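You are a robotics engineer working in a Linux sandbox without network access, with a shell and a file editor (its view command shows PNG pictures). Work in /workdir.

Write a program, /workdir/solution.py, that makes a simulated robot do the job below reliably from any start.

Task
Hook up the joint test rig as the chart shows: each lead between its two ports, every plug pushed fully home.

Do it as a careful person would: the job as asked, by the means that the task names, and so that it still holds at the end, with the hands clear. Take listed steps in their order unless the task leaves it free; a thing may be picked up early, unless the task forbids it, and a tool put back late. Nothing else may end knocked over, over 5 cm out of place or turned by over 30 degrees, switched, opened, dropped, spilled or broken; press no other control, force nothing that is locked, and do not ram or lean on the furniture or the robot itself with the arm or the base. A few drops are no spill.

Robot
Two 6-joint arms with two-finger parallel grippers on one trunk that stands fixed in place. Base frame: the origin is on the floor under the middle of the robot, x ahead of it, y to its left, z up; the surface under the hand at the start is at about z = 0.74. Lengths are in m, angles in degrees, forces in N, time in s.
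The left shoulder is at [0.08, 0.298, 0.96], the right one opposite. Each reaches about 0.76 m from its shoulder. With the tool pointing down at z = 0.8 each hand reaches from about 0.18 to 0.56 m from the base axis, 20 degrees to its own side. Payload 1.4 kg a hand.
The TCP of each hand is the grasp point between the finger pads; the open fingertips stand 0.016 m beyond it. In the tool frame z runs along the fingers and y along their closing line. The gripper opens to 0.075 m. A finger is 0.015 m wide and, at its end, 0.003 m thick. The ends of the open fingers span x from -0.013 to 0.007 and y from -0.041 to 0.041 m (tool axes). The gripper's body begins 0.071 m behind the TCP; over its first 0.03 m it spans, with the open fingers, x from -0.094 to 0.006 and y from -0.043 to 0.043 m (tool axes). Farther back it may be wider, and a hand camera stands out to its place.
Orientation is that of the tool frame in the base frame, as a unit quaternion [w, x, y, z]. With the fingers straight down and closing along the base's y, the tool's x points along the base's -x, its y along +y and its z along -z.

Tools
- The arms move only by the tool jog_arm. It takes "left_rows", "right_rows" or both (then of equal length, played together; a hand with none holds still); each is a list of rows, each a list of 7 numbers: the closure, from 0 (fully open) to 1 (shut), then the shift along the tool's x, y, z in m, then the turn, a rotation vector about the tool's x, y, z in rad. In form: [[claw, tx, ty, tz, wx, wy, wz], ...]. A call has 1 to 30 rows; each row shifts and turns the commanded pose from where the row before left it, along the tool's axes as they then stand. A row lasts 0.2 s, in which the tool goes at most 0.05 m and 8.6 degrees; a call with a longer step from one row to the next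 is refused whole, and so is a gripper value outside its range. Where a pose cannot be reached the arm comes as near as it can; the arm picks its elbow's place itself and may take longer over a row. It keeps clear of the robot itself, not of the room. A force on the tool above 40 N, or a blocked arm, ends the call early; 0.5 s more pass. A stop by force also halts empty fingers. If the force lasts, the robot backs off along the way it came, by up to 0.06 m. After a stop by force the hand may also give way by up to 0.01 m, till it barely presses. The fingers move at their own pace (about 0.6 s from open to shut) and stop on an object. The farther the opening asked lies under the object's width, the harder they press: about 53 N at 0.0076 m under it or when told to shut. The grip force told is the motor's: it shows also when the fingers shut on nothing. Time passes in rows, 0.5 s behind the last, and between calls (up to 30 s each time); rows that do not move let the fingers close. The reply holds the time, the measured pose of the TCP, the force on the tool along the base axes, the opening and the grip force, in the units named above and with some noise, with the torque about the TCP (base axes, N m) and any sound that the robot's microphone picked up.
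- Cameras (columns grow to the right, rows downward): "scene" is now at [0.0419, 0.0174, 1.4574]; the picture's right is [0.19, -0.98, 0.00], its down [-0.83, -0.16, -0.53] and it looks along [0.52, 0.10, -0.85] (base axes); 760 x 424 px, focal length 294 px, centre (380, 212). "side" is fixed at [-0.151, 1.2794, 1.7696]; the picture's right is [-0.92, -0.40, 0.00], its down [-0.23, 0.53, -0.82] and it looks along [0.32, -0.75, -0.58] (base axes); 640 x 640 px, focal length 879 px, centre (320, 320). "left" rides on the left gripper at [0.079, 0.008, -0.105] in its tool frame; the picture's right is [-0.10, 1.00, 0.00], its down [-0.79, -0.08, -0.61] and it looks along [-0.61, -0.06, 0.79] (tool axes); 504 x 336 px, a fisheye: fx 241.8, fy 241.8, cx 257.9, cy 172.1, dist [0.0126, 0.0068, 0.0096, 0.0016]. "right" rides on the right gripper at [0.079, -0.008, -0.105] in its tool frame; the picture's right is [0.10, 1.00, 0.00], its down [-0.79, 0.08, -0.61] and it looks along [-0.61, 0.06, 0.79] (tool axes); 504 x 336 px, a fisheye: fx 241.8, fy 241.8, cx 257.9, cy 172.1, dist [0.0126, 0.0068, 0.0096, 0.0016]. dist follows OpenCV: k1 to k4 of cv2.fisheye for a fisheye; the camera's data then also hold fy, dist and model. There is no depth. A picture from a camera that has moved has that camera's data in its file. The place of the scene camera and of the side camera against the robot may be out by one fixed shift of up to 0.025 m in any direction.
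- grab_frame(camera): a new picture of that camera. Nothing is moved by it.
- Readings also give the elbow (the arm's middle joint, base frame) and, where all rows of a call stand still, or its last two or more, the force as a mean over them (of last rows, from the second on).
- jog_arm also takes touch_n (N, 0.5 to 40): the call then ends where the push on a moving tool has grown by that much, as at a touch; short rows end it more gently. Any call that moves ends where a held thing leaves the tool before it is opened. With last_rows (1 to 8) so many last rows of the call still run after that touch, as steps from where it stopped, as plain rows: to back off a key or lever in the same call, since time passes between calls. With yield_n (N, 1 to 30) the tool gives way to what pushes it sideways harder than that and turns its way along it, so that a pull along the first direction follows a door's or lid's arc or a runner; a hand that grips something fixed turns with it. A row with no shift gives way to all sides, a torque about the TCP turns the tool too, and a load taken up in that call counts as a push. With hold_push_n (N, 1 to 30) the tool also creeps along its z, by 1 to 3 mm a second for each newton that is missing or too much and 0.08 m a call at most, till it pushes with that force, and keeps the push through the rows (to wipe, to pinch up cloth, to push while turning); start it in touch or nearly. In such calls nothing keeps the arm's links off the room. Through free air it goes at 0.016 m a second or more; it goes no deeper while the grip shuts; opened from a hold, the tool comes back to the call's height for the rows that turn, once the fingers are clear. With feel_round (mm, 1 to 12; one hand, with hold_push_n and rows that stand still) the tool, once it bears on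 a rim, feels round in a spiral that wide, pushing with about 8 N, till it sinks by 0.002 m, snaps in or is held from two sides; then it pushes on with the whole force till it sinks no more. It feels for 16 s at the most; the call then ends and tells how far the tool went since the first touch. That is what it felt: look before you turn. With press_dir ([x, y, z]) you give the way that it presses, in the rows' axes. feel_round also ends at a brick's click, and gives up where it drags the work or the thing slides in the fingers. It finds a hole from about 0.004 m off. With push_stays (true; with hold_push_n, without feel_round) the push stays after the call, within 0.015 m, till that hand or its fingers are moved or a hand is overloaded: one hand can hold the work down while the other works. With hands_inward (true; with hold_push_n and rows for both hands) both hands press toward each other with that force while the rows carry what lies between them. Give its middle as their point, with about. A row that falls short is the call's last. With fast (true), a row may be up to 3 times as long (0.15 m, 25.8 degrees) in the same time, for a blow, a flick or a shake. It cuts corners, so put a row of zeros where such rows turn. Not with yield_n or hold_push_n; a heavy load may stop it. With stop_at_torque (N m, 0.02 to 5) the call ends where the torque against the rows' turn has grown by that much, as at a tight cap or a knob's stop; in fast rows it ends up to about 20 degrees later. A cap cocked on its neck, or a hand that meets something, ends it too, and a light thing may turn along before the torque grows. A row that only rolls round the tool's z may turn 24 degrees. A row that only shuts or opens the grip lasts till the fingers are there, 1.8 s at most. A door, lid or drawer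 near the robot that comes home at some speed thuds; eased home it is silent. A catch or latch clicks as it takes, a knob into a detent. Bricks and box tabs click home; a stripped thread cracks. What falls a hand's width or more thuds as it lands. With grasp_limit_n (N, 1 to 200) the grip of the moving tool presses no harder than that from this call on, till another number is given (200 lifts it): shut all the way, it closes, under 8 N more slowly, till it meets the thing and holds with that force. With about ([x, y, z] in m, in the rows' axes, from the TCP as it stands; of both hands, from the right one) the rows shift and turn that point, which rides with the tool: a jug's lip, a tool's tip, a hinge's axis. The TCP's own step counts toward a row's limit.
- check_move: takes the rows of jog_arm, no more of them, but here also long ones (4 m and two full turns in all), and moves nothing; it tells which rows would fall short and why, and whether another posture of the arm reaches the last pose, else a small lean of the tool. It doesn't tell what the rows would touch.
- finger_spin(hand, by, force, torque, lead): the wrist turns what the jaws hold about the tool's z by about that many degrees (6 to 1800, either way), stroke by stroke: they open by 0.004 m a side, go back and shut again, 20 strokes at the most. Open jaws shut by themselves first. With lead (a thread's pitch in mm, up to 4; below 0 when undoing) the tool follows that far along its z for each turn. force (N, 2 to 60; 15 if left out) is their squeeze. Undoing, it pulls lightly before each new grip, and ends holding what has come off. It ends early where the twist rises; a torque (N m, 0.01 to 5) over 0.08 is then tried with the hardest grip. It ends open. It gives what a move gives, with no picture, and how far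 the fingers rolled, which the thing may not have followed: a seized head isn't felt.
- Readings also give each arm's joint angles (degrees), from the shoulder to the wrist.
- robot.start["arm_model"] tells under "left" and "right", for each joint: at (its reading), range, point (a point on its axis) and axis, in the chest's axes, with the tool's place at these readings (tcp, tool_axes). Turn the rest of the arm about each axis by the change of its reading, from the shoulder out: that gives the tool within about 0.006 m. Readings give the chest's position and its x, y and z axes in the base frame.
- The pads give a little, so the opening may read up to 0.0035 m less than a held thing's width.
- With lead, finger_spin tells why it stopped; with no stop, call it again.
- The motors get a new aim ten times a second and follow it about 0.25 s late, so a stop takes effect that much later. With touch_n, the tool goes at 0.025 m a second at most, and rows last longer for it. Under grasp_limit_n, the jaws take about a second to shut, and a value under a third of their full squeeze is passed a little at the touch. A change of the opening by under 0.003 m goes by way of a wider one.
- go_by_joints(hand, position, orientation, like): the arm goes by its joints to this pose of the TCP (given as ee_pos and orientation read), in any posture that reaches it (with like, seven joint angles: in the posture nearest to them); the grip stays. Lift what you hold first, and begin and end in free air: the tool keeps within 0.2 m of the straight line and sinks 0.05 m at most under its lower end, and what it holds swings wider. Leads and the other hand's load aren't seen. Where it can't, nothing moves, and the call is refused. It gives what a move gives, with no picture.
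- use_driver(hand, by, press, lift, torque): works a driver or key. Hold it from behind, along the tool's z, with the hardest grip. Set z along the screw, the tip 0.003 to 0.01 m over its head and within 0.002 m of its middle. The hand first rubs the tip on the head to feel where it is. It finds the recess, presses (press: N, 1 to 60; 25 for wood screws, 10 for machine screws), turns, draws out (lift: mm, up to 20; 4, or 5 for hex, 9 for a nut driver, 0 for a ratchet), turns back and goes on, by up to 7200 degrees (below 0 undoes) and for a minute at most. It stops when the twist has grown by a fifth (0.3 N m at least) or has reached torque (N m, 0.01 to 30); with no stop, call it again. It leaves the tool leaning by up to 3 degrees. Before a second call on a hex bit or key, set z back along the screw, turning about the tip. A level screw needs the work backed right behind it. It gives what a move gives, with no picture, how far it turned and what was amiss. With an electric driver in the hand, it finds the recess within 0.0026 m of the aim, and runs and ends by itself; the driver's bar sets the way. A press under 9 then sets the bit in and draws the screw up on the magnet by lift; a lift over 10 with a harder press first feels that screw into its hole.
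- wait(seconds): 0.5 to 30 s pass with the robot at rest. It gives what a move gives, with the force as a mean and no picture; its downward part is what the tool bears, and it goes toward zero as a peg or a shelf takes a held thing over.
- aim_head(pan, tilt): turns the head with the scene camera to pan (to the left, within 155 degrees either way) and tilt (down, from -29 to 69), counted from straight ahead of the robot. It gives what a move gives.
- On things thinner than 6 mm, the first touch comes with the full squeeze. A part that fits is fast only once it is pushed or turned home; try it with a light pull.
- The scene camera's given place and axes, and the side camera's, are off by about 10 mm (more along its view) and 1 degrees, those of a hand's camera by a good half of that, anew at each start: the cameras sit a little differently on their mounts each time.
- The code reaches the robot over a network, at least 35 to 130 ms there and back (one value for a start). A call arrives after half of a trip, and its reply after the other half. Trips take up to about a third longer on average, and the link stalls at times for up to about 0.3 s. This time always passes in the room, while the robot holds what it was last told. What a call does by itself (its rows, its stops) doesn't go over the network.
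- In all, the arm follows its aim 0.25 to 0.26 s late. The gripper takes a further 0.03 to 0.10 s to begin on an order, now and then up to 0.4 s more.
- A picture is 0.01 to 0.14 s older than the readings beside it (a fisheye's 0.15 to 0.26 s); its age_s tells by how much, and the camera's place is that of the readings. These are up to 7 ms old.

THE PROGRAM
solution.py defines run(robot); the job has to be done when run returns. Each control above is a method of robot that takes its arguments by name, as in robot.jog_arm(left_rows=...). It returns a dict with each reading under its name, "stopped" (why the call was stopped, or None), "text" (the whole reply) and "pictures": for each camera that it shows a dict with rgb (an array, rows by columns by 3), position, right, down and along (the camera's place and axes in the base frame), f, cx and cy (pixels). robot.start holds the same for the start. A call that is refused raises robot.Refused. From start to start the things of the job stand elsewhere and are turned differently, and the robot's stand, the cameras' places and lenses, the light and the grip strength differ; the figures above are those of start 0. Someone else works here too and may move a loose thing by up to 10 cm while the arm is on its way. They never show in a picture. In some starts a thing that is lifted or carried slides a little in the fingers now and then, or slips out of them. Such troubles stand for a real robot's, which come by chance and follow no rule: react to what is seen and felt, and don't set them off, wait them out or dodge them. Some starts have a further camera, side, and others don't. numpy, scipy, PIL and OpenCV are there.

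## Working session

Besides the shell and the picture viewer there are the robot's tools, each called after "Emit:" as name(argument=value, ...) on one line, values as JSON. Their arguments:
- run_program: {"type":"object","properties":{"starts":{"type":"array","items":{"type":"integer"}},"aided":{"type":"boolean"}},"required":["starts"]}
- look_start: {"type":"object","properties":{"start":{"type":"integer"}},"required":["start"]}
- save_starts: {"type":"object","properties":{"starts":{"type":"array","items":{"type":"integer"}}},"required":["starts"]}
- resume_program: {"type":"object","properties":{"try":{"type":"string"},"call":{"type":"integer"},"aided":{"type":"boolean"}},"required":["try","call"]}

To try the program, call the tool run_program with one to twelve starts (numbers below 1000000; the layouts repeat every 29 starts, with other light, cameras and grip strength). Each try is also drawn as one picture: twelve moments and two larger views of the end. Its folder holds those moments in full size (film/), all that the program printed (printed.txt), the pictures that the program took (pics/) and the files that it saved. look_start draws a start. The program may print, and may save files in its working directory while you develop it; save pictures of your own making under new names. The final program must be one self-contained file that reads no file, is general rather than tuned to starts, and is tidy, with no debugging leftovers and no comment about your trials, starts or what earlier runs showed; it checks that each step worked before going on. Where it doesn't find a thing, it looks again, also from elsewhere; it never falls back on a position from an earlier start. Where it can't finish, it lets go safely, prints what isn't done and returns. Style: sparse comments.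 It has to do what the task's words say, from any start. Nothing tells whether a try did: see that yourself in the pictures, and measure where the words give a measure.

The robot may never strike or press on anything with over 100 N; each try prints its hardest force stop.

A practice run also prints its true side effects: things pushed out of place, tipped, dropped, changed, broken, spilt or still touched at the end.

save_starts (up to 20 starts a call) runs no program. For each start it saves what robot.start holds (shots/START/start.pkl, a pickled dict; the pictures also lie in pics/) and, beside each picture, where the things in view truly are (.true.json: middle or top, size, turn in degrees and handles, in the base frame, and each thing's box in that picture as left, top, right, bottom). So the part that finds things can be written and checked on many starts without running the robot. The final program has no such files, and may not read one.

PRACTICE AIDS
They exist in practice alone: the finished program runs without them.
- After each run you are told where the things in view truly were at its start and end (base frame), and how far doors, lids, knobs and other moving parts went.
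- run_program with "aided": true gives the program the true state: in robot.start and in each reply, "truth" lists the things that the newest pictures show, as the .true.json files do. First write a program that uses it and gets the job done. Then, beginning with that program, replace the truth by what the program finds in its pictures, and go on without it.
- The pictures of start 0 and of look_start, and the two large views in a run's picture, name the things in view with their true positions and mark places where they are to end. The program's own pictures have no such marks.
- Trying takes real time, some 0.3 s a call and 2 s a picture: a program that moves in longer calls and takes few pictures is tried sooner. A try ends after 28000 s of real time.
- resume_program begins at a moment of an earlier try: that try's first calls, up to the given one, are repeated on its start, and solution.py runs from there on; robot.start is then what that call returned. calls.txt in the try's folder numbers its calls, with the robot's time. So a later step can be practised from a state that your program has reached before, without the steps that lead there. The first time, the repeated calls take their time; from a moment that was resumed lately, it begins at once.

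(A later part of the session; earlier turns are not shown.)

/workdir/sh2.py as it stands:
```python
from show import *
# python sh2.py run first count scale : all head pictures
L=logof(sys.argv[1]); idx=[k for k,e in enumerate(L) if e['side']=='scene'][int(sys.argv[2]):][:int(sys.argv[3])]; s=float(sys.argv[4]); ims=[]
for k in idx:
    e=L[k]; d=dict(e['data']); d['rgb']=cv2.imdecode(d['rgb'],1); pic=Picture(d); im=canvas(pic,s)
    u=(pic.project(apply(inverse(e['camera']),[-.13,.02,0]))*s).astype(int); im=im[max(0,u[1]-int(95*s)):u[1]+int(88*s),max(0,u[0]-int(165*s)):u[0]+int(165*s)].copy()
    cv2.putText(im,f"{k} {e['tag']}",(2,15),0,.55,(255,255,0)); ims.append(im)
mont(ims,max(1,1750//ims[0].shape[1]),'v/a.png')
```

```bash
cd /workdir && python sh2.py 021_2 0 25 1.05; grep -n -A22 '^left orange MOTOR' runs/021_start2/log.txt | cut -c1-170 | head -34
```

```text
137:left orange MOTOR [-108.8 166.0 8.3 0.0 0.0 11.0]
138-  76 c263 t472 sight s0.74 body 0.70 relief 1.00 plug [-108.4 168.1 8.3 -6.9 -1.4 13.8]
139-  grip 0 1.14 [0.   0.   0.24]
140-  77 c265 t476 sight s0.89 body 0.72 relief 1.00 plug [-107.4 166.1 8.1 -5.6 0.2 9.5]
141-  78 c267 t478 sight s0.86 body 0.80 relief 1.00 plug [-107.3 166.4 8.3 -4.2 0.3 9.4]
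142-  79 c271 t482 sight s0.86 body 0.81 relief 1.00 plug [-107.2 166.4 7.8 -2.7 0.2 9.2]
143-  creep 3 [-0.41  1.24  2.83]
144-  creep 0.7 [ 0.86 -0.2   1.49]
145-  creep 0 [ 0.65 -0.29  0.24]
146-  width 15.9
147-  80 c276 t488 refit s0.84 body 0.63 relief 1.00 change [0.3 -0.4 1.8 0.3 0.0 -0.5]
148-  81 c276 t488 held s0.84 held [-0.4 -0.4 0.9 0.3 0.2 -0.5] plug [-106.8 166.5 8.2 0.3 0.4 9.0]
149-    heard: pop
150-  giving up: the arm fell short
151-  lay down at [-84.5 260.0 8.3 0.0 0.0 0.0]
152-    heard: pop
153-TROUBLE the arm fell short
154-  82 c284 t525 sight s0.81 body 0.10 relief 0.56 plug [-0.0 171.6 33.3 -4.7 7.4 -5.6]
155-  inspect BRAKE False 0.0 0.01
156-  83 c284 t525 sight s0.81 body 0.92 relief 1.00 plug [1.2 219.3 34.7 -5.6 1.7 2.6]
157-  inspect ENCODER True 1.2 0.9
158-  84 c286 t528 sight s0.72 body 0.21 relief 0.00 plug [-12.2 -0.0 34.9 5.1 0.1 0.6]
159-  inspect X3 False 0.0 0.02
--
222:left orange MOTOR [-148.3 -57.8 8.3 0.0 0.0 -105.0]
223-  115 c345 t677 sight s0.83 body 1.00 relief 0.00 plug [-147.9 -58.1 8.8 1.7 -2.1 -107.2]
224-  grip 12 6.44 [0.   0.   0.01]
225-  116 c347 t683 sight s0.91 body 0.87 relief 0.00 plug [-148.3 -57.4 10.4 1.6 -2.1 -106.1]
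226-  117 c349 t685 sight s0.88 body 0.87 relief 0.00 plug [-148.1 -57.8 10.7 0.8 -1.9 -105.9]
227-  118 c353 t689 sight s0.87 body 0.85 relief 0.00 plug [-148.1 -58.6 11.1 1.0 -2.0 -105.8]
228-  creep 3 [1.79 1.52 3.44]
229-  creep 0.7 [0.35 0.5  0.02]
230-  width 2.5999999999999996
231-  lay down at [-147.8 -59.1 8.3 0.0 0.0 -105.7]
```

View /workdir/v/a.png

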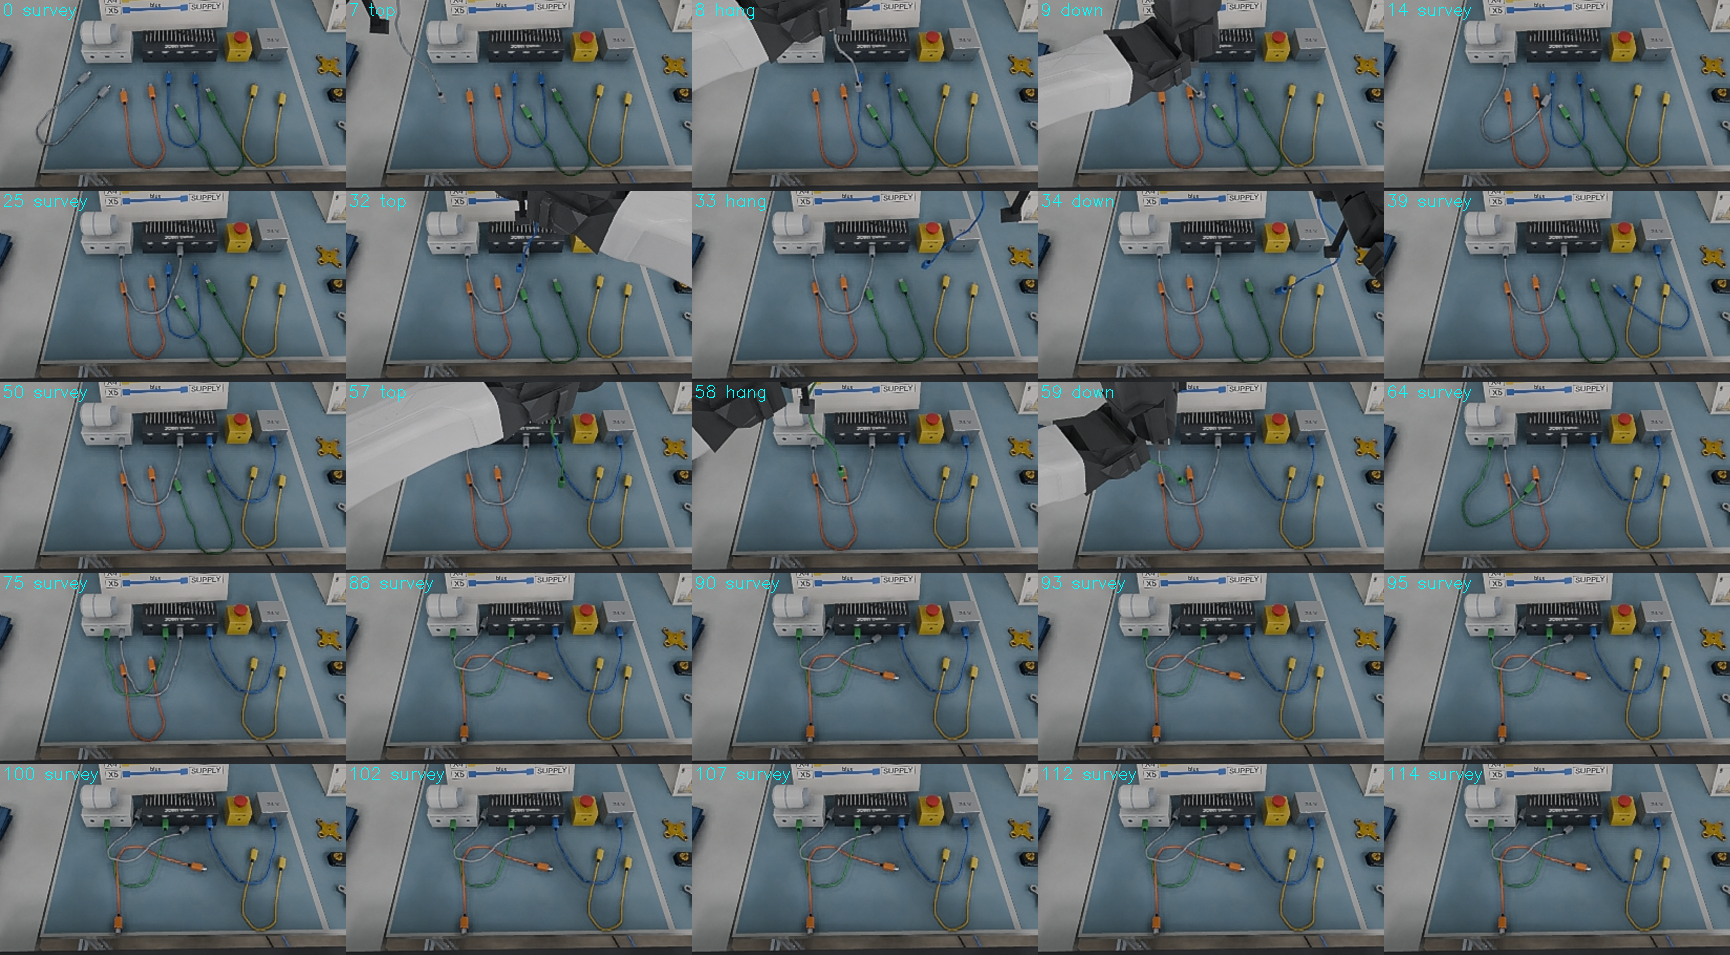

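```bash
cd /workdir && python show.py 021_2 "[76,77,78,79,81]" 1.15; sed -n 274,284p runs/021_start2/calls.txt; ls runs/021_start2/film | head -20
```

```text
274 486.1 s jog_arm
275 487.5 s jog_arm
276 487.6 s grab_frame
277 494.0 s jog_arm
278 515.8 s jog_arm
279 516.8 s jog_arm
280 518.1 s jog_arm
281 519.9 s jog_arm
282 521.2 s go_by_joints
283 524.6 s jog_arm
284 524.6 s grab_frame
00_0s.png
01_54s.png
02_96s.png
03_152s.png
04_216s.png
05_314s.png
06_431s.png
07_521s.png
08_588s.png
09_653s.png
10_776s.png
11_829s.png
```

View /workdir/v/a.png

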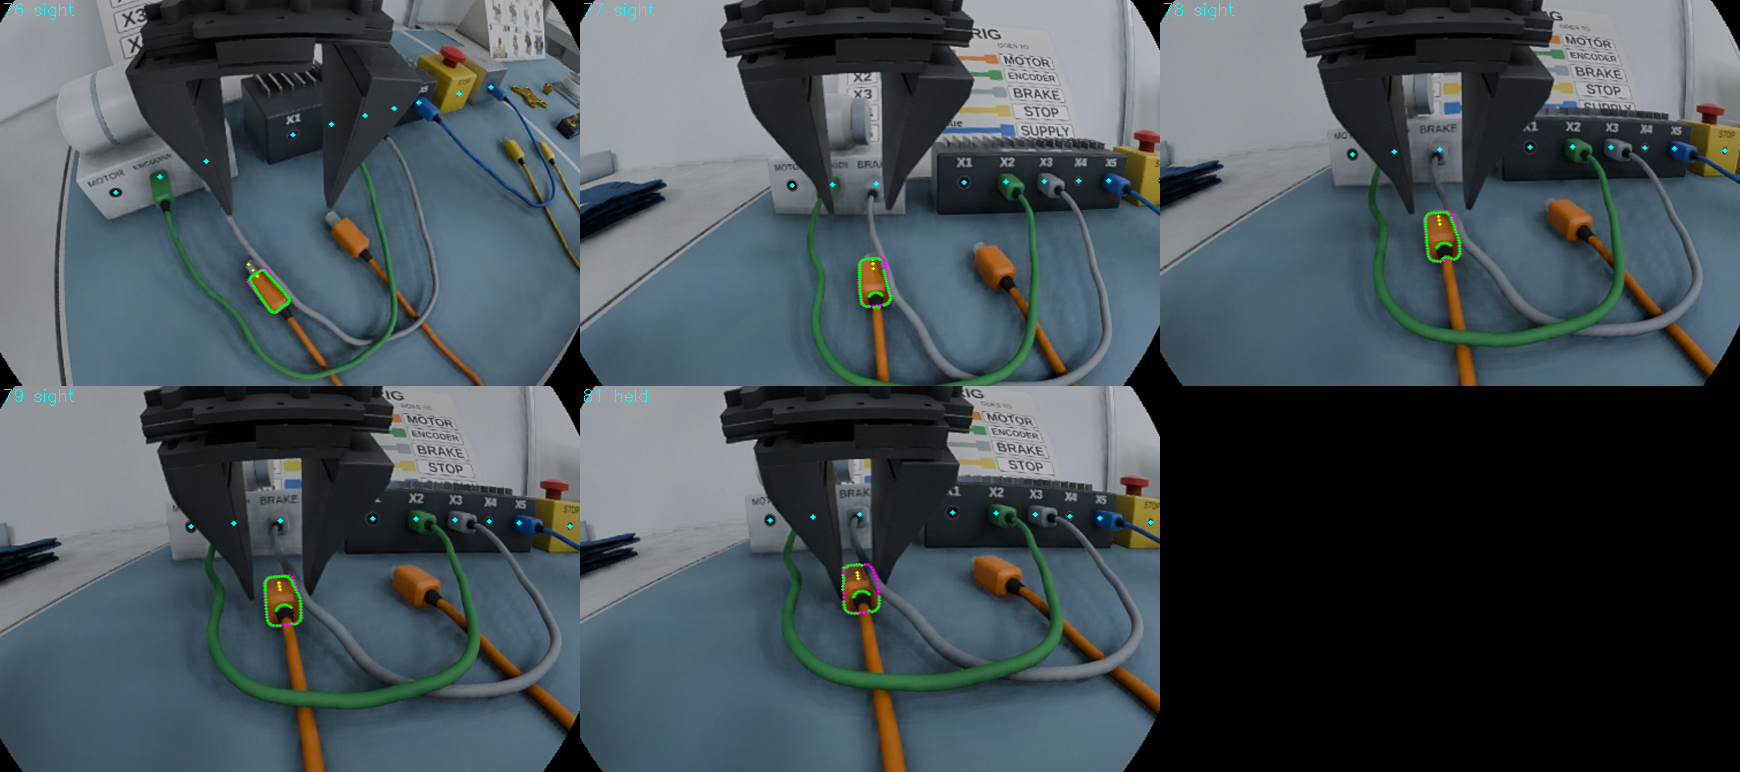

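```bash
cd /workdir && for s in 0 6 16; do echo == $s; grep -B7 'has slipped' runs/021_start$s/log.txt | cut -c1-135; done; for s in 0 6 9; do echo == $s; grep -B5 'TROUBLE stopped' runs/021_start$s/log.txt | cut -c1-135; done
```

```text
== 0
  creep 3 [ 0.35 -0.12  2.64]
  creep 0.7 [-0.26 -0.31 -0.37]
  width 15.699999999999998
  105 c341 t636 refit s0.92 body 0.47 relief 0.78 change [0.0 0.2 0.0 0.0 -1.8 -0.1]
  106 c341 t636 held s0.92 held [6.0 0.2 0.5 0.0 -2.0 -0.1] plug [-118.2 165.1 9.3 -0.6 4.4 38.8]
  107 c343 t640 refit s0.77 body 0.30 relief 0.44 change [0.0 -0.0 0.1 -0.0 -0.8 0.0]
  108 c343 t640 refit s0.77 body 0.30 relief 0.44 change [1.5 0.0 -4.4 -0.0 6.6 0.0]
  giving up: the plug has slipped
--
  creep 0 [-0.6   0.86 -2.29]
  creep 0 [-0.33  0.18 -0.3 ]
  width 16.7
  115 c371 t696 refit s0.68 body 0.63 relief 0.89 change [0.2 0.2 1.8 0.2 -1.1 0.5]
  116 c371 t696 held s0.68 held [6.4 0.2 1.6 0.2 -1.0 0.5] plug [-82.0 228.0 8.4 -0.3 1.5 39.5]
  117 c373 t701 refit s0.77 body 0.31 relief 0.44 change [0.6 -0.6 2.1 0.0 -0.7 0.1]
  118 c373 t701 refit s0.77 body 0.19 relief 0.33 change [-2.3 -0.5 -7.4 0.0 17.2 0.1]
  giving up: the plug has slipped
== 6
  creep 0.7 [-1.85 -0.07  0.12]
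  width 15.8
  79 c275 t519 refit s0.60 body 0.50 relief 0.00 change [-0.1 -1.2 1.1 0.5 -4.0 -0.4]
  80 c275 t519 refit s0.60 body 0.51 relief 0.22 change [0.2 -0.2 1.2 0.1 -5.1 0.0]
  81 c275 t519 held s0.60 held [4.4 -0.0 0.3 0.0 -0.3 -0.0] plug [-119.6 101.9 8.4 -0.2 10.2 -38.7]
  82 c277 t526 refit s0.73 body 0.42 relief 0.33 change [-0.1 -0.4 -0.5 0.1 0.3 -0.0]
  83 c277 t526 refit s0.73 body 0.52 relief 0.56 change [-1.5 -0.4 -6.7 0.0 13.6 0.0]
  giving up: the plug has slipped
--
  creep 0 [ 0.59 -0.69 -2.57]
  width 16.0
  90 c305 t584 refit s0.63 body 0.39 relief 0.00 change [0.3 -0.5 1.8 0.0 -2.7 0.4]
  91 c305 t584 refit s0.63 body 0.53 relief 0.00 change [7.3 -0.7 5.1 0.0 2.7 0.0]
  92 c305 t584 held s0.63 held [-1.5 -0.0 0.1 0.0 0.1 -0.0] plug [-81.7 48.5 3.0 0.0 16.2 -39.1]
  93 c307 t588 refit s0.73 body 0.16 relief 0.11 change [-0.0 0.0 0.1 0.0 -0.5 -0.1]
  94 c307 t588 refit s0.73 body 0.21 relief 1.00 change [8.0 -0.2 6.9 0.1 -7.4 -0.2]
  giving up: the plug has slipped
== 16
  creep 0.7 [ 1.63 -0.    0.72]
  width 15.2
  19 c75 t151 refit s0.66 body 0.24 relief 0.22 change [0.1 0.1 -0.9 0.1 1.8 0.0]
  20 c75 t151 refit s0.66 body 0.34 relief 0.33 change [2.2 -0.2 -2.5 0.1 19.9 0.0]
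  21 c75 t151 held s0.66 held [-6.3 -0.0 -1.4 0.0 0.2 -0.0] plug [-140.7 144.1 10.0 0.0 18.0 -22.1]
  22 c77 t156 refit s0.80 body 0.16 relief 0.22 change [0.1 0.5 1.1 0.0 -2.3 -0.0]
  23 c77 t156 refit s0.80 body 0.49 relief 0.44 change [6.6 0.0 9.9 0.1 -12.9 -0.3]
  giving up: the plug has slipped
== 0
  97 c314 t598 sight s0.96 body 0.80 relief 1.00 plug [-132.8 154.6 7.5 2.5 5.3 34.0]
  98 c316 t601 sight s0.93 body 0.84 relief 1.00 plug [-132.6 154.3 7.1 2.7 5.6 33.8]
  99 c320 t605 sight s0.92 body 0.78 relief 1.00 plug [-132.6 153.6 7.2 2.2 5.7 32.9]
  creep 3 [-0.63  0.94  1.35]
  creep 0.7 [-0.16  0.95  0.26]
TROUBLE stopped in row 2 (left hand): the force on the tool passed its limit a
== 6
  27 c102 t206 sight s0.80 body 0.95 relief 1.00 plug [-153.5 171.0 9.0 -0.0 0.5 3.7]
  28 c104 t209 sight s0.75 body 0.91 relief 1.00 plug [-153.9 171.1 9.3 0.4 0.9 3.6]
  29 c108 t213 sight s0.73 body 0.89 relief 1.00 plug [-153.8 171.4 9.0 0.3 1.1 4.2]
  creep 3 [ 0.43 -0.86  2.89]
  creep 0.7 [-0.6   0.13  0.1 ]
TROUBLE stopped in row 2 (left hand): the force on the tool passed its limit a
--
  71 c244 t472 sight s0.74 body 0.87 relief 1.00 plug [-123.0 113.5 7.1 -2.0 6.9 -27.8]
  72 c246 t475 sight s0.72 body 0.85 relief 1.00 plug [-123.1 113.8 6.7 -1.2 7.3 -27.5]
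  73 c250 t479 sight s0.61 body 0.79 relief 1.00 plug [-123.7 113.6 7.2 -1.3 7.5 -27.4]
  creep 3 [0.71 0.8  3.01]
  creep 0.7 [-1.07  0.53 -0.25]
TROUBLE stopped in row 2 (left hand): the force on the tool passed its limit a
== 9
  88 c331 t615 sight s0.94 body 0.86 relief 1.00 plug [-156.4 153.5 7.3 2.0 1.0 28.6]
  89 c333 t617 sight s0.93 body 0.89 relief 1.00 plug [-156.6 153.4 7.7 1.3 1.1 28.4]
  90 c337 t622 sight s0.90 body 0.81 relief 1.00 plug [-156.4 153.0 7.6 0.5 1.1 27.7]
  creep 3 [-0.85  0.5   2.42]
  creep 0.7 [-1.08  0.15  0.69]
TROUBLE stopped in row 4 (left hand): the force on the tool passed its limit a
```

```bash
cd /workdir && ls && wc -l src/*.py && cat src/a_base.py src/e_arm.py
```

```text
__pycache__
an1.py
an2.py
ba.py
clean.pkl
dev1.py
dev2.py
dev3.py
dev4.py
dev5.py
dev6.py
dev7.py
dev8.py
dev_a.py
dev_collect.py
dev_head.py
dig.sh
geo0.py
geo1.py
geo2.py
heads.pkl
kin.py
lib.py
mk.sh
mont.py
obs.pkl
pics
runs
sh2.py
shots
show.py
sim
solution.py
src
src_v1
src_v2
src_v3
start0
t1.py
t10.py
t11.py
t12.py
t13.py
t14.py
t15.py
t16.py
t17.py
t18.py
t19.py
t2.py
t20.py
t21.py
t22.py
t23.py
t3.py
t30.py
t31.py
t32.py
t4.py
t40.py
t41.py
t42.py
t5.py
t6.py
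t7.py
t8.py
t9.py
v
  198 src/a_base.py
  185 src/b_rig.py
   60 src/c_fingers.py
  229 src/d_plugs.py
  256 src/e_arm.py
   79 src/f_grips.py
  177 src/g_plan.py
  561 src/h_job.py
 1745 total
"""Hooks up the joint test rig: five leads, ten plugs, guided by the hand cameras."""
import functools
import itertools

import cv2
import numpy as np
from scipy.spatial.transform import Rotation

MM = 0.001
DEG = np.pi / 180
TABLE_Z = 0.74


# ---------------------------------------------------------------- geometry

def rotation(vector):
    return Rotation.from_rotvec(vector).as_matrix()


def rotation_vector(matrix):
    return Rotation.from_matrix(matrix).as_rotvec()


def pose(position=(0, 0, 0), axes=np.eye(3)):
    result = np.eye(4)
    result[:3, :3], result[:3, 3] = axes, position
    return result


def flat_pose(x, y, z, yaw):
    return pose((x, y, z), rotation([0, 0, yaw]))


def small_pose(step):
    return pose(step[:3], rotation(step[3:]))


def small_poses(steps):
    result = np.tile(np.eye(4), (len(steps), 1, 1))
    result[:, :3, :3], result[:, :3, 3] = Rotation.from_rotvec(steps[:, 3:]).as_matrix(), steps[:, :3]
    return result


def pose_step(T):
    return np.r_[T[:3, 3], rotation_vector(T[:3, :3])]


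def inverse(T):
    return pose(-T[:3, :3].T @ T[:3, 3], T[:3, :3].T)


def between(first, last, share):
    turn = rotation_vector(first[:3, :3].T @ last[:3, :3])
    return pose(share * (last - first)[:3, 3]) @ first @ pose(axes=rotation(share * turn))


def apply(T, points):
    return np.asarray(points) @ T[:3, :3].T + T[:3, 3]


def unit(vectors):
    return vectors / np.maximum(np.linalg.norm(vectors, axis=-1, keepdims=True), 1e-12)


def yaw_of(T):
    return np.arctan2(T[1, 0], T[0, 0])


def wrap(angle):
    return (angle + np.pi) % (2 * np.pi) - np.pi


def along_line(a, b, spacing, margin=0.0):
    """Points on a segment, and its direction at each."""
    a, b = np.array(a, float), np.array(b, float)
    length = np.linalg.norm(b - a)
    count = max(2, int((length - 2 * margin) / spacing) + 1)
    way = (b - a) / length
    return a + np.linspace(margin, length - margin, count)[:, None] * way, np.tile(way, (count, 1))


# ---------------------------------------------------------------- pictures

class Picture:
    def __init__(self, data):
        self.raw = data['rgb']
        self.rgb = cv2.GaussianBlur(self.raw.astype(np.float32), (0, 0), 0.6)
        self.soft = np.log(cv2.GaussianBlur(self.rgb, (0, 0), 1.2) + 20)
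        self.height, self.width = self.raw.shape[:2]
        self.focal = np.array([data['f'], data.get('fy', data['f'])])
        self.centre = np.array([data['cx'], data['cy']]) - 0.5
        self.dist = data.get('dist') if data.get('model') == 'fisheye' else None
        axes = np.column_stack([data['right'], data['down'], data['along']])
        self.given = pose(data['position'], Rotation.from_matrix(axes).as_matrix())
        self.free = np.zeros((self.height, self.width), np.uint8)
        self.free[2:-2, 2:-2] = 1
        if self.dist is not None:
            rows, columns = np.indices(self.free.shape)
            self.free[np.hypot(columns - self.centre[0], rows - self.centre[1]) > 1.06 * self.focal[0]] = 0

    def _bend(self, angle):
        return angle * np.polyval([*self.dist[::-1], 1], angle * angle)

    def project(self, points):
        """Pixels of points given in the camera's frame."""
        if self.dist is None:
            return self.centre + self.focal * points[..., :2] / np.maximum(points[..., 2:], 1e-3)
        radius = np.maximum(np.hypot(points[..., 0], points[..., 1]), 1e-9)
        scale = self._bend(np.arctan2(radius, points[..., 2])) / radius
        return self.centre + self.focal * points[..., :2] * scale[..., None]

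    def rays(self, pixels):
        flat = (np.asarray(pixels) - self.centre) / self.focal
        if self.dist is None:
            return unit(np.concatenate([flat, np.ones_like(flat[..., :1])], -1))
        radius = np.maximum(np.linalg.norm(flat, axis=-1, keepdims=True), 1e-9)
        table = np.linspace(0, 1.5, 600)
        angle = np.interp(radius, self._bend(table), table)
        return np.concatenate([flat / radius * np.sin(angle), np.cos(angle)], -1)

    def sample(self, pixels, image=None, mode=cv2.INTER_LINEAR):
        image = self.rgb if image is None else image
        flat = np.clip(pixels, -9, 9999).reshape(-1, 2).astype(np.float32)
        padded = np.zeros((-(-max(len(flat), 1) // 256) * 256, 2), np.float32)
        padded[:len(flat)] = flat
        values = cv2.remap(image, padded.reshape(-1, 256, 2), None, mode)
        return values.reshape(-1, *image.shape[2:])[:len(flat)].reshape(pixels.shape[:-1] + image.shape[2:])

    def is_free(self, pixels):
        return self.sample(pixels, self.free, cv2.INTER_NEAREST) > 0

    def normals(self, points, ways):
        """Pixels of edge points, and the edges' normals in the picture."""
        pixels = self.project(points)
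        way = unit(self.project(points + 1e-4 * ways) - pixels)
        return pixels, np.column_stack([way[:, 1], -way[:, 0]])

    def seek_edges(self, pixels, normals, contrast, reach):
        """Offsets along the normals to the best edge, and its strength.

        contrast is the expected change of colour along each normal; zero accepts any."""
        offsets = np.arange(-reach - 1, reach + 1.1, 0.5)
        across = np.column_stack([-normals[:, 1], normals[:, 0]])
        line = pixels[:, None] + offsets[:, None] * normals[:, None]
        colour = sum(self.sample(line + k * across[:, None]) for k in (-1, 0, 1)) / 3
        change = (colour[:, 3:] - colour[:, :-3]) / (colour.mean(1, keepdims=True) + 20)
        offsets = (offsets[3:] + offsets[:-3]) / 2
        known = np.any(contrast != 0, axis=1)[:, None]
        strength = np.where(known, np.einsum('nsc,nc->ns', change, unit(contrast)), np.linalg.norm(change, axis=2))
        peaks = np.zeros_like(strength)
        inner = strength[:, 1:-1]
        peaks[:, 1:-1] = np.where((inner >= strength[:, :-2]) & (inner > strength[:, 2:]), np.maximum(inner, 0), 0)
        best = np.clip(np.argmax(peaks * np.exp(-0.5 * (offsets / reach) ** 2), axis=1), 1, len(offsets) - 2)
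        rows = np.arange(len(best))
        a, b, c = strength[rows, best - 1], strength[rows, best], strength[rows, best + 1]
        shift = np.clip(0.5 * (a - c) / np.minimum(a - 2 * b + c, -1e-6), -1, 1)
        return offsets[best] + 0.5 * shift, peaks[rows, best] * self.is_free(pixels)


class Marks:
    """Model points, each with the line in the picture on which it was found."""

    def __init__(self):
        self.points, self.pixels, self.normals = np.zeros((0, 3)), np.zeros((0, 2)), np.zeros((0, 2))
        self.sigmas = np.zeros(0)
        self.sought = 0

    def add(self, points, pixels, normals, sigma):
        self.points = np.vstack([self.points, points])
        self.pixels = np.vstack([self.pixels, pixels])
        self.normals = np.vstack([self.normals, normals])
        self.sigmas = np.r_[self.sigmas, np.broadcast_to(sigma, len(points))]

    def add_edges(self, picture, T, points, ways, contrast, reach, sigma, least=0.04):
        pixels, normals = picture.normals(apply(T, points), ways @ T[:3, :3].T)
        offsets, strength = picture.seek_edges(pixels, normals, contrast, reach)
        keep = strength > least
        sigmas = sigma * (1 + least / np.maximum(strength, least))
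        self.add(points[keep], (pixels + offsets[:, None] * normals)[keep], normals[keep], sigmas[keep])

    def errors(self, picture, T):
        return np.sum((picture.project(apply(T, self.points)) - self.pixels) * self.normals, axis=1)

    def solve(self, picture, model, x, prior, cutoff, swell=0.0):
        """Robust fit of x, where model(x) is the model's pose in the camera and x has the covariance prior.

        All marks may share one offset along their normals, of about swell pixels."""
        information = np.linalg.inv(prior)
        total = information
        for _ in range(3):
            error = self.errors(picture, model(x))
            slope = np.column_stack([(self.errors(picture, model(x + step)) - error) / 1e-5
                                     for step in 1e-5 * np.eye(len(x))])
            weight = np.clip(1 - (error / cutoff) ** 2, 0, 1) ** 2 / self.sigmas ** 2
            weighted = slope.T * weight - np.outer(slope.T @ weight, weight) * swell ** 2 / (1 + swell ** 2 * weight.sum())
            total = information + weighted @ slope
            x = x - np.linalg.solve(total, weighted @ error + information @ x)
        return x, np.linalg.inv(total)


# ---------------------------------------------------------------- an arm

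JOINTS = [0, 1, 3, 4, 5, 6]
STIFFNESS = np.array([80.0, 80, 80, 10, 10, 10])
FRICTION_LAG = np.array([0.38, 1.25, 1.0, 0.8, 0.62, 0.55]) * DEG
SAG = np.array([0, -0.12, 0, -0.2, 0, 0]) * DEG
DITHER = np.array([0.5, 1.2, -0.9, 0.9, 0.7, 0.7]) * DEG
FULL_OPENING = 75 * MM


def hand_axes(yaw, tilt):
    """Fingers down, then leaning forward by tilt, with forward turned by yaw."""
    return rotation([0, 0, yaw]) @ rotation([0, -tilt, 0]) @ np.diag([-1.0, 1, -1])


class Chain:
    def __init__(self, start, side):
        model = start['arm_model'][side]
        chest = pose(start['chest position'], Rotation.from_matrix(np.transpose(start['chest axes'])).as_matrix())
        self.zero = np.radians(model['at'])[JOINTS]
        self.limits = np.radians(model['range'])[JOINTS]
        self.points = apply(chest, np.array(model['point'])[JOINTS])
        self.axes = unit(np.array(model['axis'])[JOINTS] @ chest[:3, :3].T)
        self.tool = chest @ pose(model['tcp'], Rotation.from_matrix(np.transpose(model['tool_axes'])).as_matrix())

    def forward(self, q):
        """The tool's pose and the Jacobian of its origin."""
        T, axes, points = np.eye(4), [], []
        turns = Rotation.from_rotvec(self.axes * (q - self.zero)[:, None]).as_matrix()
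        for axis, point, turn in zip(self.axes, self.points, turns):
            axes.append(T[:3, :3] @ axis)
            points.append(apply(T, point))
            T = T @ pose(point - turn @ point, turn)
        T = T @ self.tool
        return T, np.vstack([np.cross(axes, T[:3, 3] - points).T, np.transpose(axes)])

    def solve(self, goal, q):
        """Joint angles for a tool pose, near q, and by how much they miss it (m)."""
        for _ in range(40):
            T, J = self.forward(q)
            error = np.r_[goal[:3, 3] - T[:3, 3], rotation_vector(goal[:3, :3] @ T[:3, :3].T)]
            if np.abs(error).max() < 2e-6:
                break
            step = np.linalg.solve(J.T @ J + 1e-5 * np.eye(6), J.T @ error)
            q = np.clip(q + step * min(1, 0.3 / np.abs(step).max()), *self.limits.T)
        return q, np.linalg.norm(error * [1, 1, 1, 0.2, 0.2, 0.2])


def read_pose(reply, side):
    w, x, y, z = reply[side + '_orientation']
    return pose(reply[side + '_ee_pos'], Rotation.from_quat([x, y, z, w]).as_matrix())


class Trouble(Exception):
    """A step did not work; the caller tries again or gives up."""


class Tracker:
    """Kalman filter for the rig's place (x, y, z, yaw) and the joints' offsets, as one hand camera sees them."""

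    def __init__(self, chain, rig):
        self.chain = chain
        self.state = np.r_[rig[:3, 3], yaw_of(rig), np.zeros(6)]
        self.covariance = np.diag([20 * MM, 20 * MM, 4 * MM, 2.5 * DEG] + [0.8 * DEG] * 3 + [3 * DEG] * 3) ** 2
        self.last = None
        self.locked = False
        self.random = np.random.default_rng(0)

    def rig(self, state=None):
        return flat_pose(*(self.state if state is None else state)[:4])

    def tool(self, q, state=None):
        state = self.state if state is None else state
        return inverse(self.rig(state)) @ self.chain.forward(q + state[4:])[0]

    def joints(self, tool, near):
        q, miss = self.chain.solve(self.rig() @ tool, near + self.state[4:])
        return q - self.state[4:], miss

    def update(self, picture, q, mount, taken):
        """The camera's pose in the rig frame, and whether the picture confirmed it."""
        if self.last is not None:
            moved = np.linalg.norm(q - self.last)
            drift = np.array([0.15, 0.15, 0.15, 0.3, 0.3, 0.3]) * DEG * np.sqrt(0.05 + 4 * moved)
            self.covariance[4:, 4:] += np.diag(drift ** 2)
        self.last = q
        camera = self.tool(q) @ mount
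        slope = np.column_stack([pose_step(inverse(camera) @ self.tool(q, self.state + step) @ mount) / 1e-5
                                 for step in 1e-5 * np.eye(10)])
        prior = slope @ self.covariance @ slope.T + np.diag([0.3 * MM] * 3 + [0.1 * DEG] * 3) ** 2
        support, step, left = fit_rig(picture, camera, prior, np.zeros(6), taken)
        needed = 0.5 if self.locked else 0.7
        for _ in range(3 if self.locked else 6):
            if support > needed + 0.1:
                break
            start = search_rig(picture, camera, (4 if self.locked else 1) * prior, self.random)
            fit = fit_rig(picture, camera, prior, start, taken)
            if fit[0] > support + 0.02:
                support, step, left = fit
        if support < needed:
            return camera, 0
        gain = self.covariance @ slope.T @ np.linalg.inv(prior)
        self.state = self.state + gain @ step
        self.covariance = self.covariance - gain @ (prior - left) @ gain.T
        self.locked = True
        return camera @ small_pose(step), support


class Arm:
    """Moves one arm in the rig frame, allowing for its soft and sticky joints."""

    def __init__(self, robot, side):
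        self.robot, self.side = robot, side
        self.sign = 1 if side == 'left' else -1
        self.chain = Chain(robot.start, side)
        self.tracker = None
        self.claw = 0.0
        self.lag = np.zeros(6)
        self.sounds = ''
        self.parked = False
        self.note(robot.start)
        picture = Picture(robot.start['pictures'][side])
        self.given_mount = inverse(self.reading) @ picture.given
        self.mount, _ = fit_mount(picture, self.given_mount, self.opening)
        self.command, self.aim = self.reading, self.q

    def note(self, reply):
        self.reply = reply
        self.reading = read_pose(reply, self.side)
        self.q = self.chain.solve(self.reading, np.radians(reply[self.side + '_joint angles'])[JOINTS])[0]
        self.opening = reply[self.side + '_gripper_width']
        self.sounds += ''.join(line for line in reply['text'].splitlines() if line.startswith('heard'))

    def park(self):
        """Goes aside through free air; this also fixes the commanded pose."""
        goal = pose((0.28, 0.42 * self.sign, 1.0), hand_axes(0, 10 * DEG))
        x, y, z, w = Rotation.from_matrix(goal[:3, :3]).as_quat()
        try:
            self.note(self.robot.go_by_joints(hand=self.side, position=goal[:3, 3].tolist(), orientation=[w, x, y, z]))
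        except self.robot.Refused as refusal:
            raise Trouble(refusal)
        self.command, self.aim, self.lag = goal, self.q, np.zeros(6)
        self.parked = True

    def play(self, commands):
        """Sends joint commands, one to a row."""
        self.parked = False
        rows = []
        for q in commands:
            step = pose_step(inverse(self.command) @ self.chain.forward(q + SAG)[0])
            count = int(max(np.linalg.norm(step[:3]) / 0.048, np.linalg.norm(step[3:]) / (8.3 * DEG))) + 1
            first = self.command
            for k in range(1, count + 1):
                goal = first @ small_pose(step * k / count)
                rows.append([float(self.claw), *pose_step(inverse(self.command) @ goal).tolist()])
                self.command = goal
        for first in range(0, len(rows), 30):
            self.note(self.robot.jog_arm(**{self.side + '_rows': rows[first:first + 30]}))
            if self.reply['stopped']:
                self.command, self.aim, self.lag = self.reading, self.q, np.zeros(6)
                raise Trouble(self.reply['stopped'])

    def tool(self):
        return self.tracker.tool(self.q)

    def shoulder(self):
        return apply(inverse(self.tracker.rig()), self.chain.points[0])

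    def ease(self, tool):
        """How far (rad) the joints stay from their limits and from a stretched elbow at this pose."""
        x, y = apply(self.tracker.rig(), tool[:3, 3])[:2] - self.chain.points[0, :2]
        turn = np.arctan2(y, x)
        yaw = np.arctan2(-tool[0, 1], tool[1, 1])
        q, miss = self.tracker.joints(tool, np.array([turn, 0.5, 1.7, 0.5, 1.57, np.clip(turn - yaw, -1.8, 1.8)]))
        margins = np.r_[q - self.chain.limits[:, 0], self.chain.limits[:, 1] - q, q[2] - 52 * DEG]
        return margins.min() if miss < MM else -1.0

    def path(self, goal, speed, strict):
        """Joint angles along a straight line from the present aim."""
        first = self.tracker.tool(self.aim)
        step = pose_step(inverse(first) @ goal)
        count = int(max(np.linalg.norm(step[:3]) / (0.2 * speed), np.linalg.norm(step[3:]) / (6 * DEG))) + 1
        path = [self.aim]
        for share in np.arange(1, count + 1) / count:
            q, miss = self.tracker.joints(between(first, goal, share), path[-1])
            path.append(q)
        if strict and miss > 2 * MM:
            raise Trouble('out of reach')
        return path[1:]

    def move(self, *goals, speed=0.15, strict=True):
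        """Follows straight lines, each joint's command running ahead by its friction."""
        commands, here, before = [], self.q, self.aim
        try:
            for goal in goals:
                for q in self.path(goal, speed, strict):
                    commands.append(q + FRICTION_LAG * np.clip((q - here) / (0.15 * DEG), -1, 1))
                    here = self.aim = q
        except Trouble:
            self.aim = before
            raise
        self.lag = np.zeros(6)
        self.play(commands + [commands[-1]] * 2 + [self.aim])
        if np.linalg.norm((self.command - self.reading)[:3, 3]) > 35 * MM:
            self.command, self.aim = self.reading, self.q
            raise Trouble('the arm fell short')

    def glide(self, goal, speed):
        """A move that starts and ends so softly that a hanging lead does not swing."""
        first = self.tracker.tool(self.aim)
        count = int(max(2.6, 1.5 * np.linalg.norm((goal - first)[:3, 3]) / speed) / 0.2)
        self.move(*[between(first, goal, share * share * (3 - 2 * share)) for share in np.arange(1, count + 1) / count])

    def creep(self, goal, gain=0.7):
        """One short, exact step: the command runs ahead by what the joints fell short on the steps before."""
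        before, self.aim = self.aim, self.tracker.joints(goal, self.aim)[0]
        way = np.sign(self.aim - self.q) * (np.abs(self.aim - self.q) > 0.2 * DEG)
        lag = self.lag + gain * (before - self.q) * np.any(self.lag)
        lag = np.where(way * lag < 0.6 * FRICTION_LAG * np.abs(way), 0.85 * way * FRICTION_LAG, lag)
        self.lag = np.clip(lag, -2 * FRICTION_LAG, 2 * FRICTION_LAG)
        self.play([before + (self.aim - before) * share + self.lag for share in (0.4, 0.8, 1)])

    def set_opening(self, opening):
        self.claw = 1 - opening / FULL_OPENING

    def grip(self, opening):
        self.set_opening(opening)
        self.aim, self.lag = self.q, np.zeros(6)
        self.play([self.aim] * 4)

    def pressing(self, tool, force, point):
        """The command that holds the tool at this pose while it pushes with force at point (rig frame)."""
        self.aim, _ = self.tracker.joints(tool, self.aim)
        T, jacobian = self.chain.forward(self.aim + self.tracker.state[4:])
        axes = self.tracker.rig()[:3, :3]
        wrench = np.r_[axes @ force, axes @ np.cross(point - tool[:3, 3], force)]
        return self.aim + jacobian.T @ wrench / STIFFNESS

    def shake(self, commands):
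        """Plays commands with a fading shake on top, which frees the joints from their friction."""
        sizes = np.linspace(1.0, 0.8, len(commands))
        rows = [q + (-1) ** k * size * DITHER for k, (q, size) in enumerate(zip(commands, sizes))]
        self.play([row for row in rows for _ in range(2)] + [commands[-1]] * 2)

    def look(self, taken):
        picture = Picture(self.robot.grab_frame(camera=self.side)['pictures'][self.side])
        whole = picture.free
        picture.free = whole & 1 - cv2.dilate(gripper_mask(picture, self.mount, self.opening), np.ones((5, 5), np.uint8))
        self.q = self.chain.solve(picture.given @ inverse(self.given_mount), self.q)[0]
        picture.expected = self.tool() @ self.mount
        picture.camera, picture.support = self.tracker.update(picture, self.q, self.mount, taken)
        sort_colours(picture)
        picture.free = whole & 1 - gripper_mask(picture, self.mount, self.opening + 2 * MM)
        return picture
```

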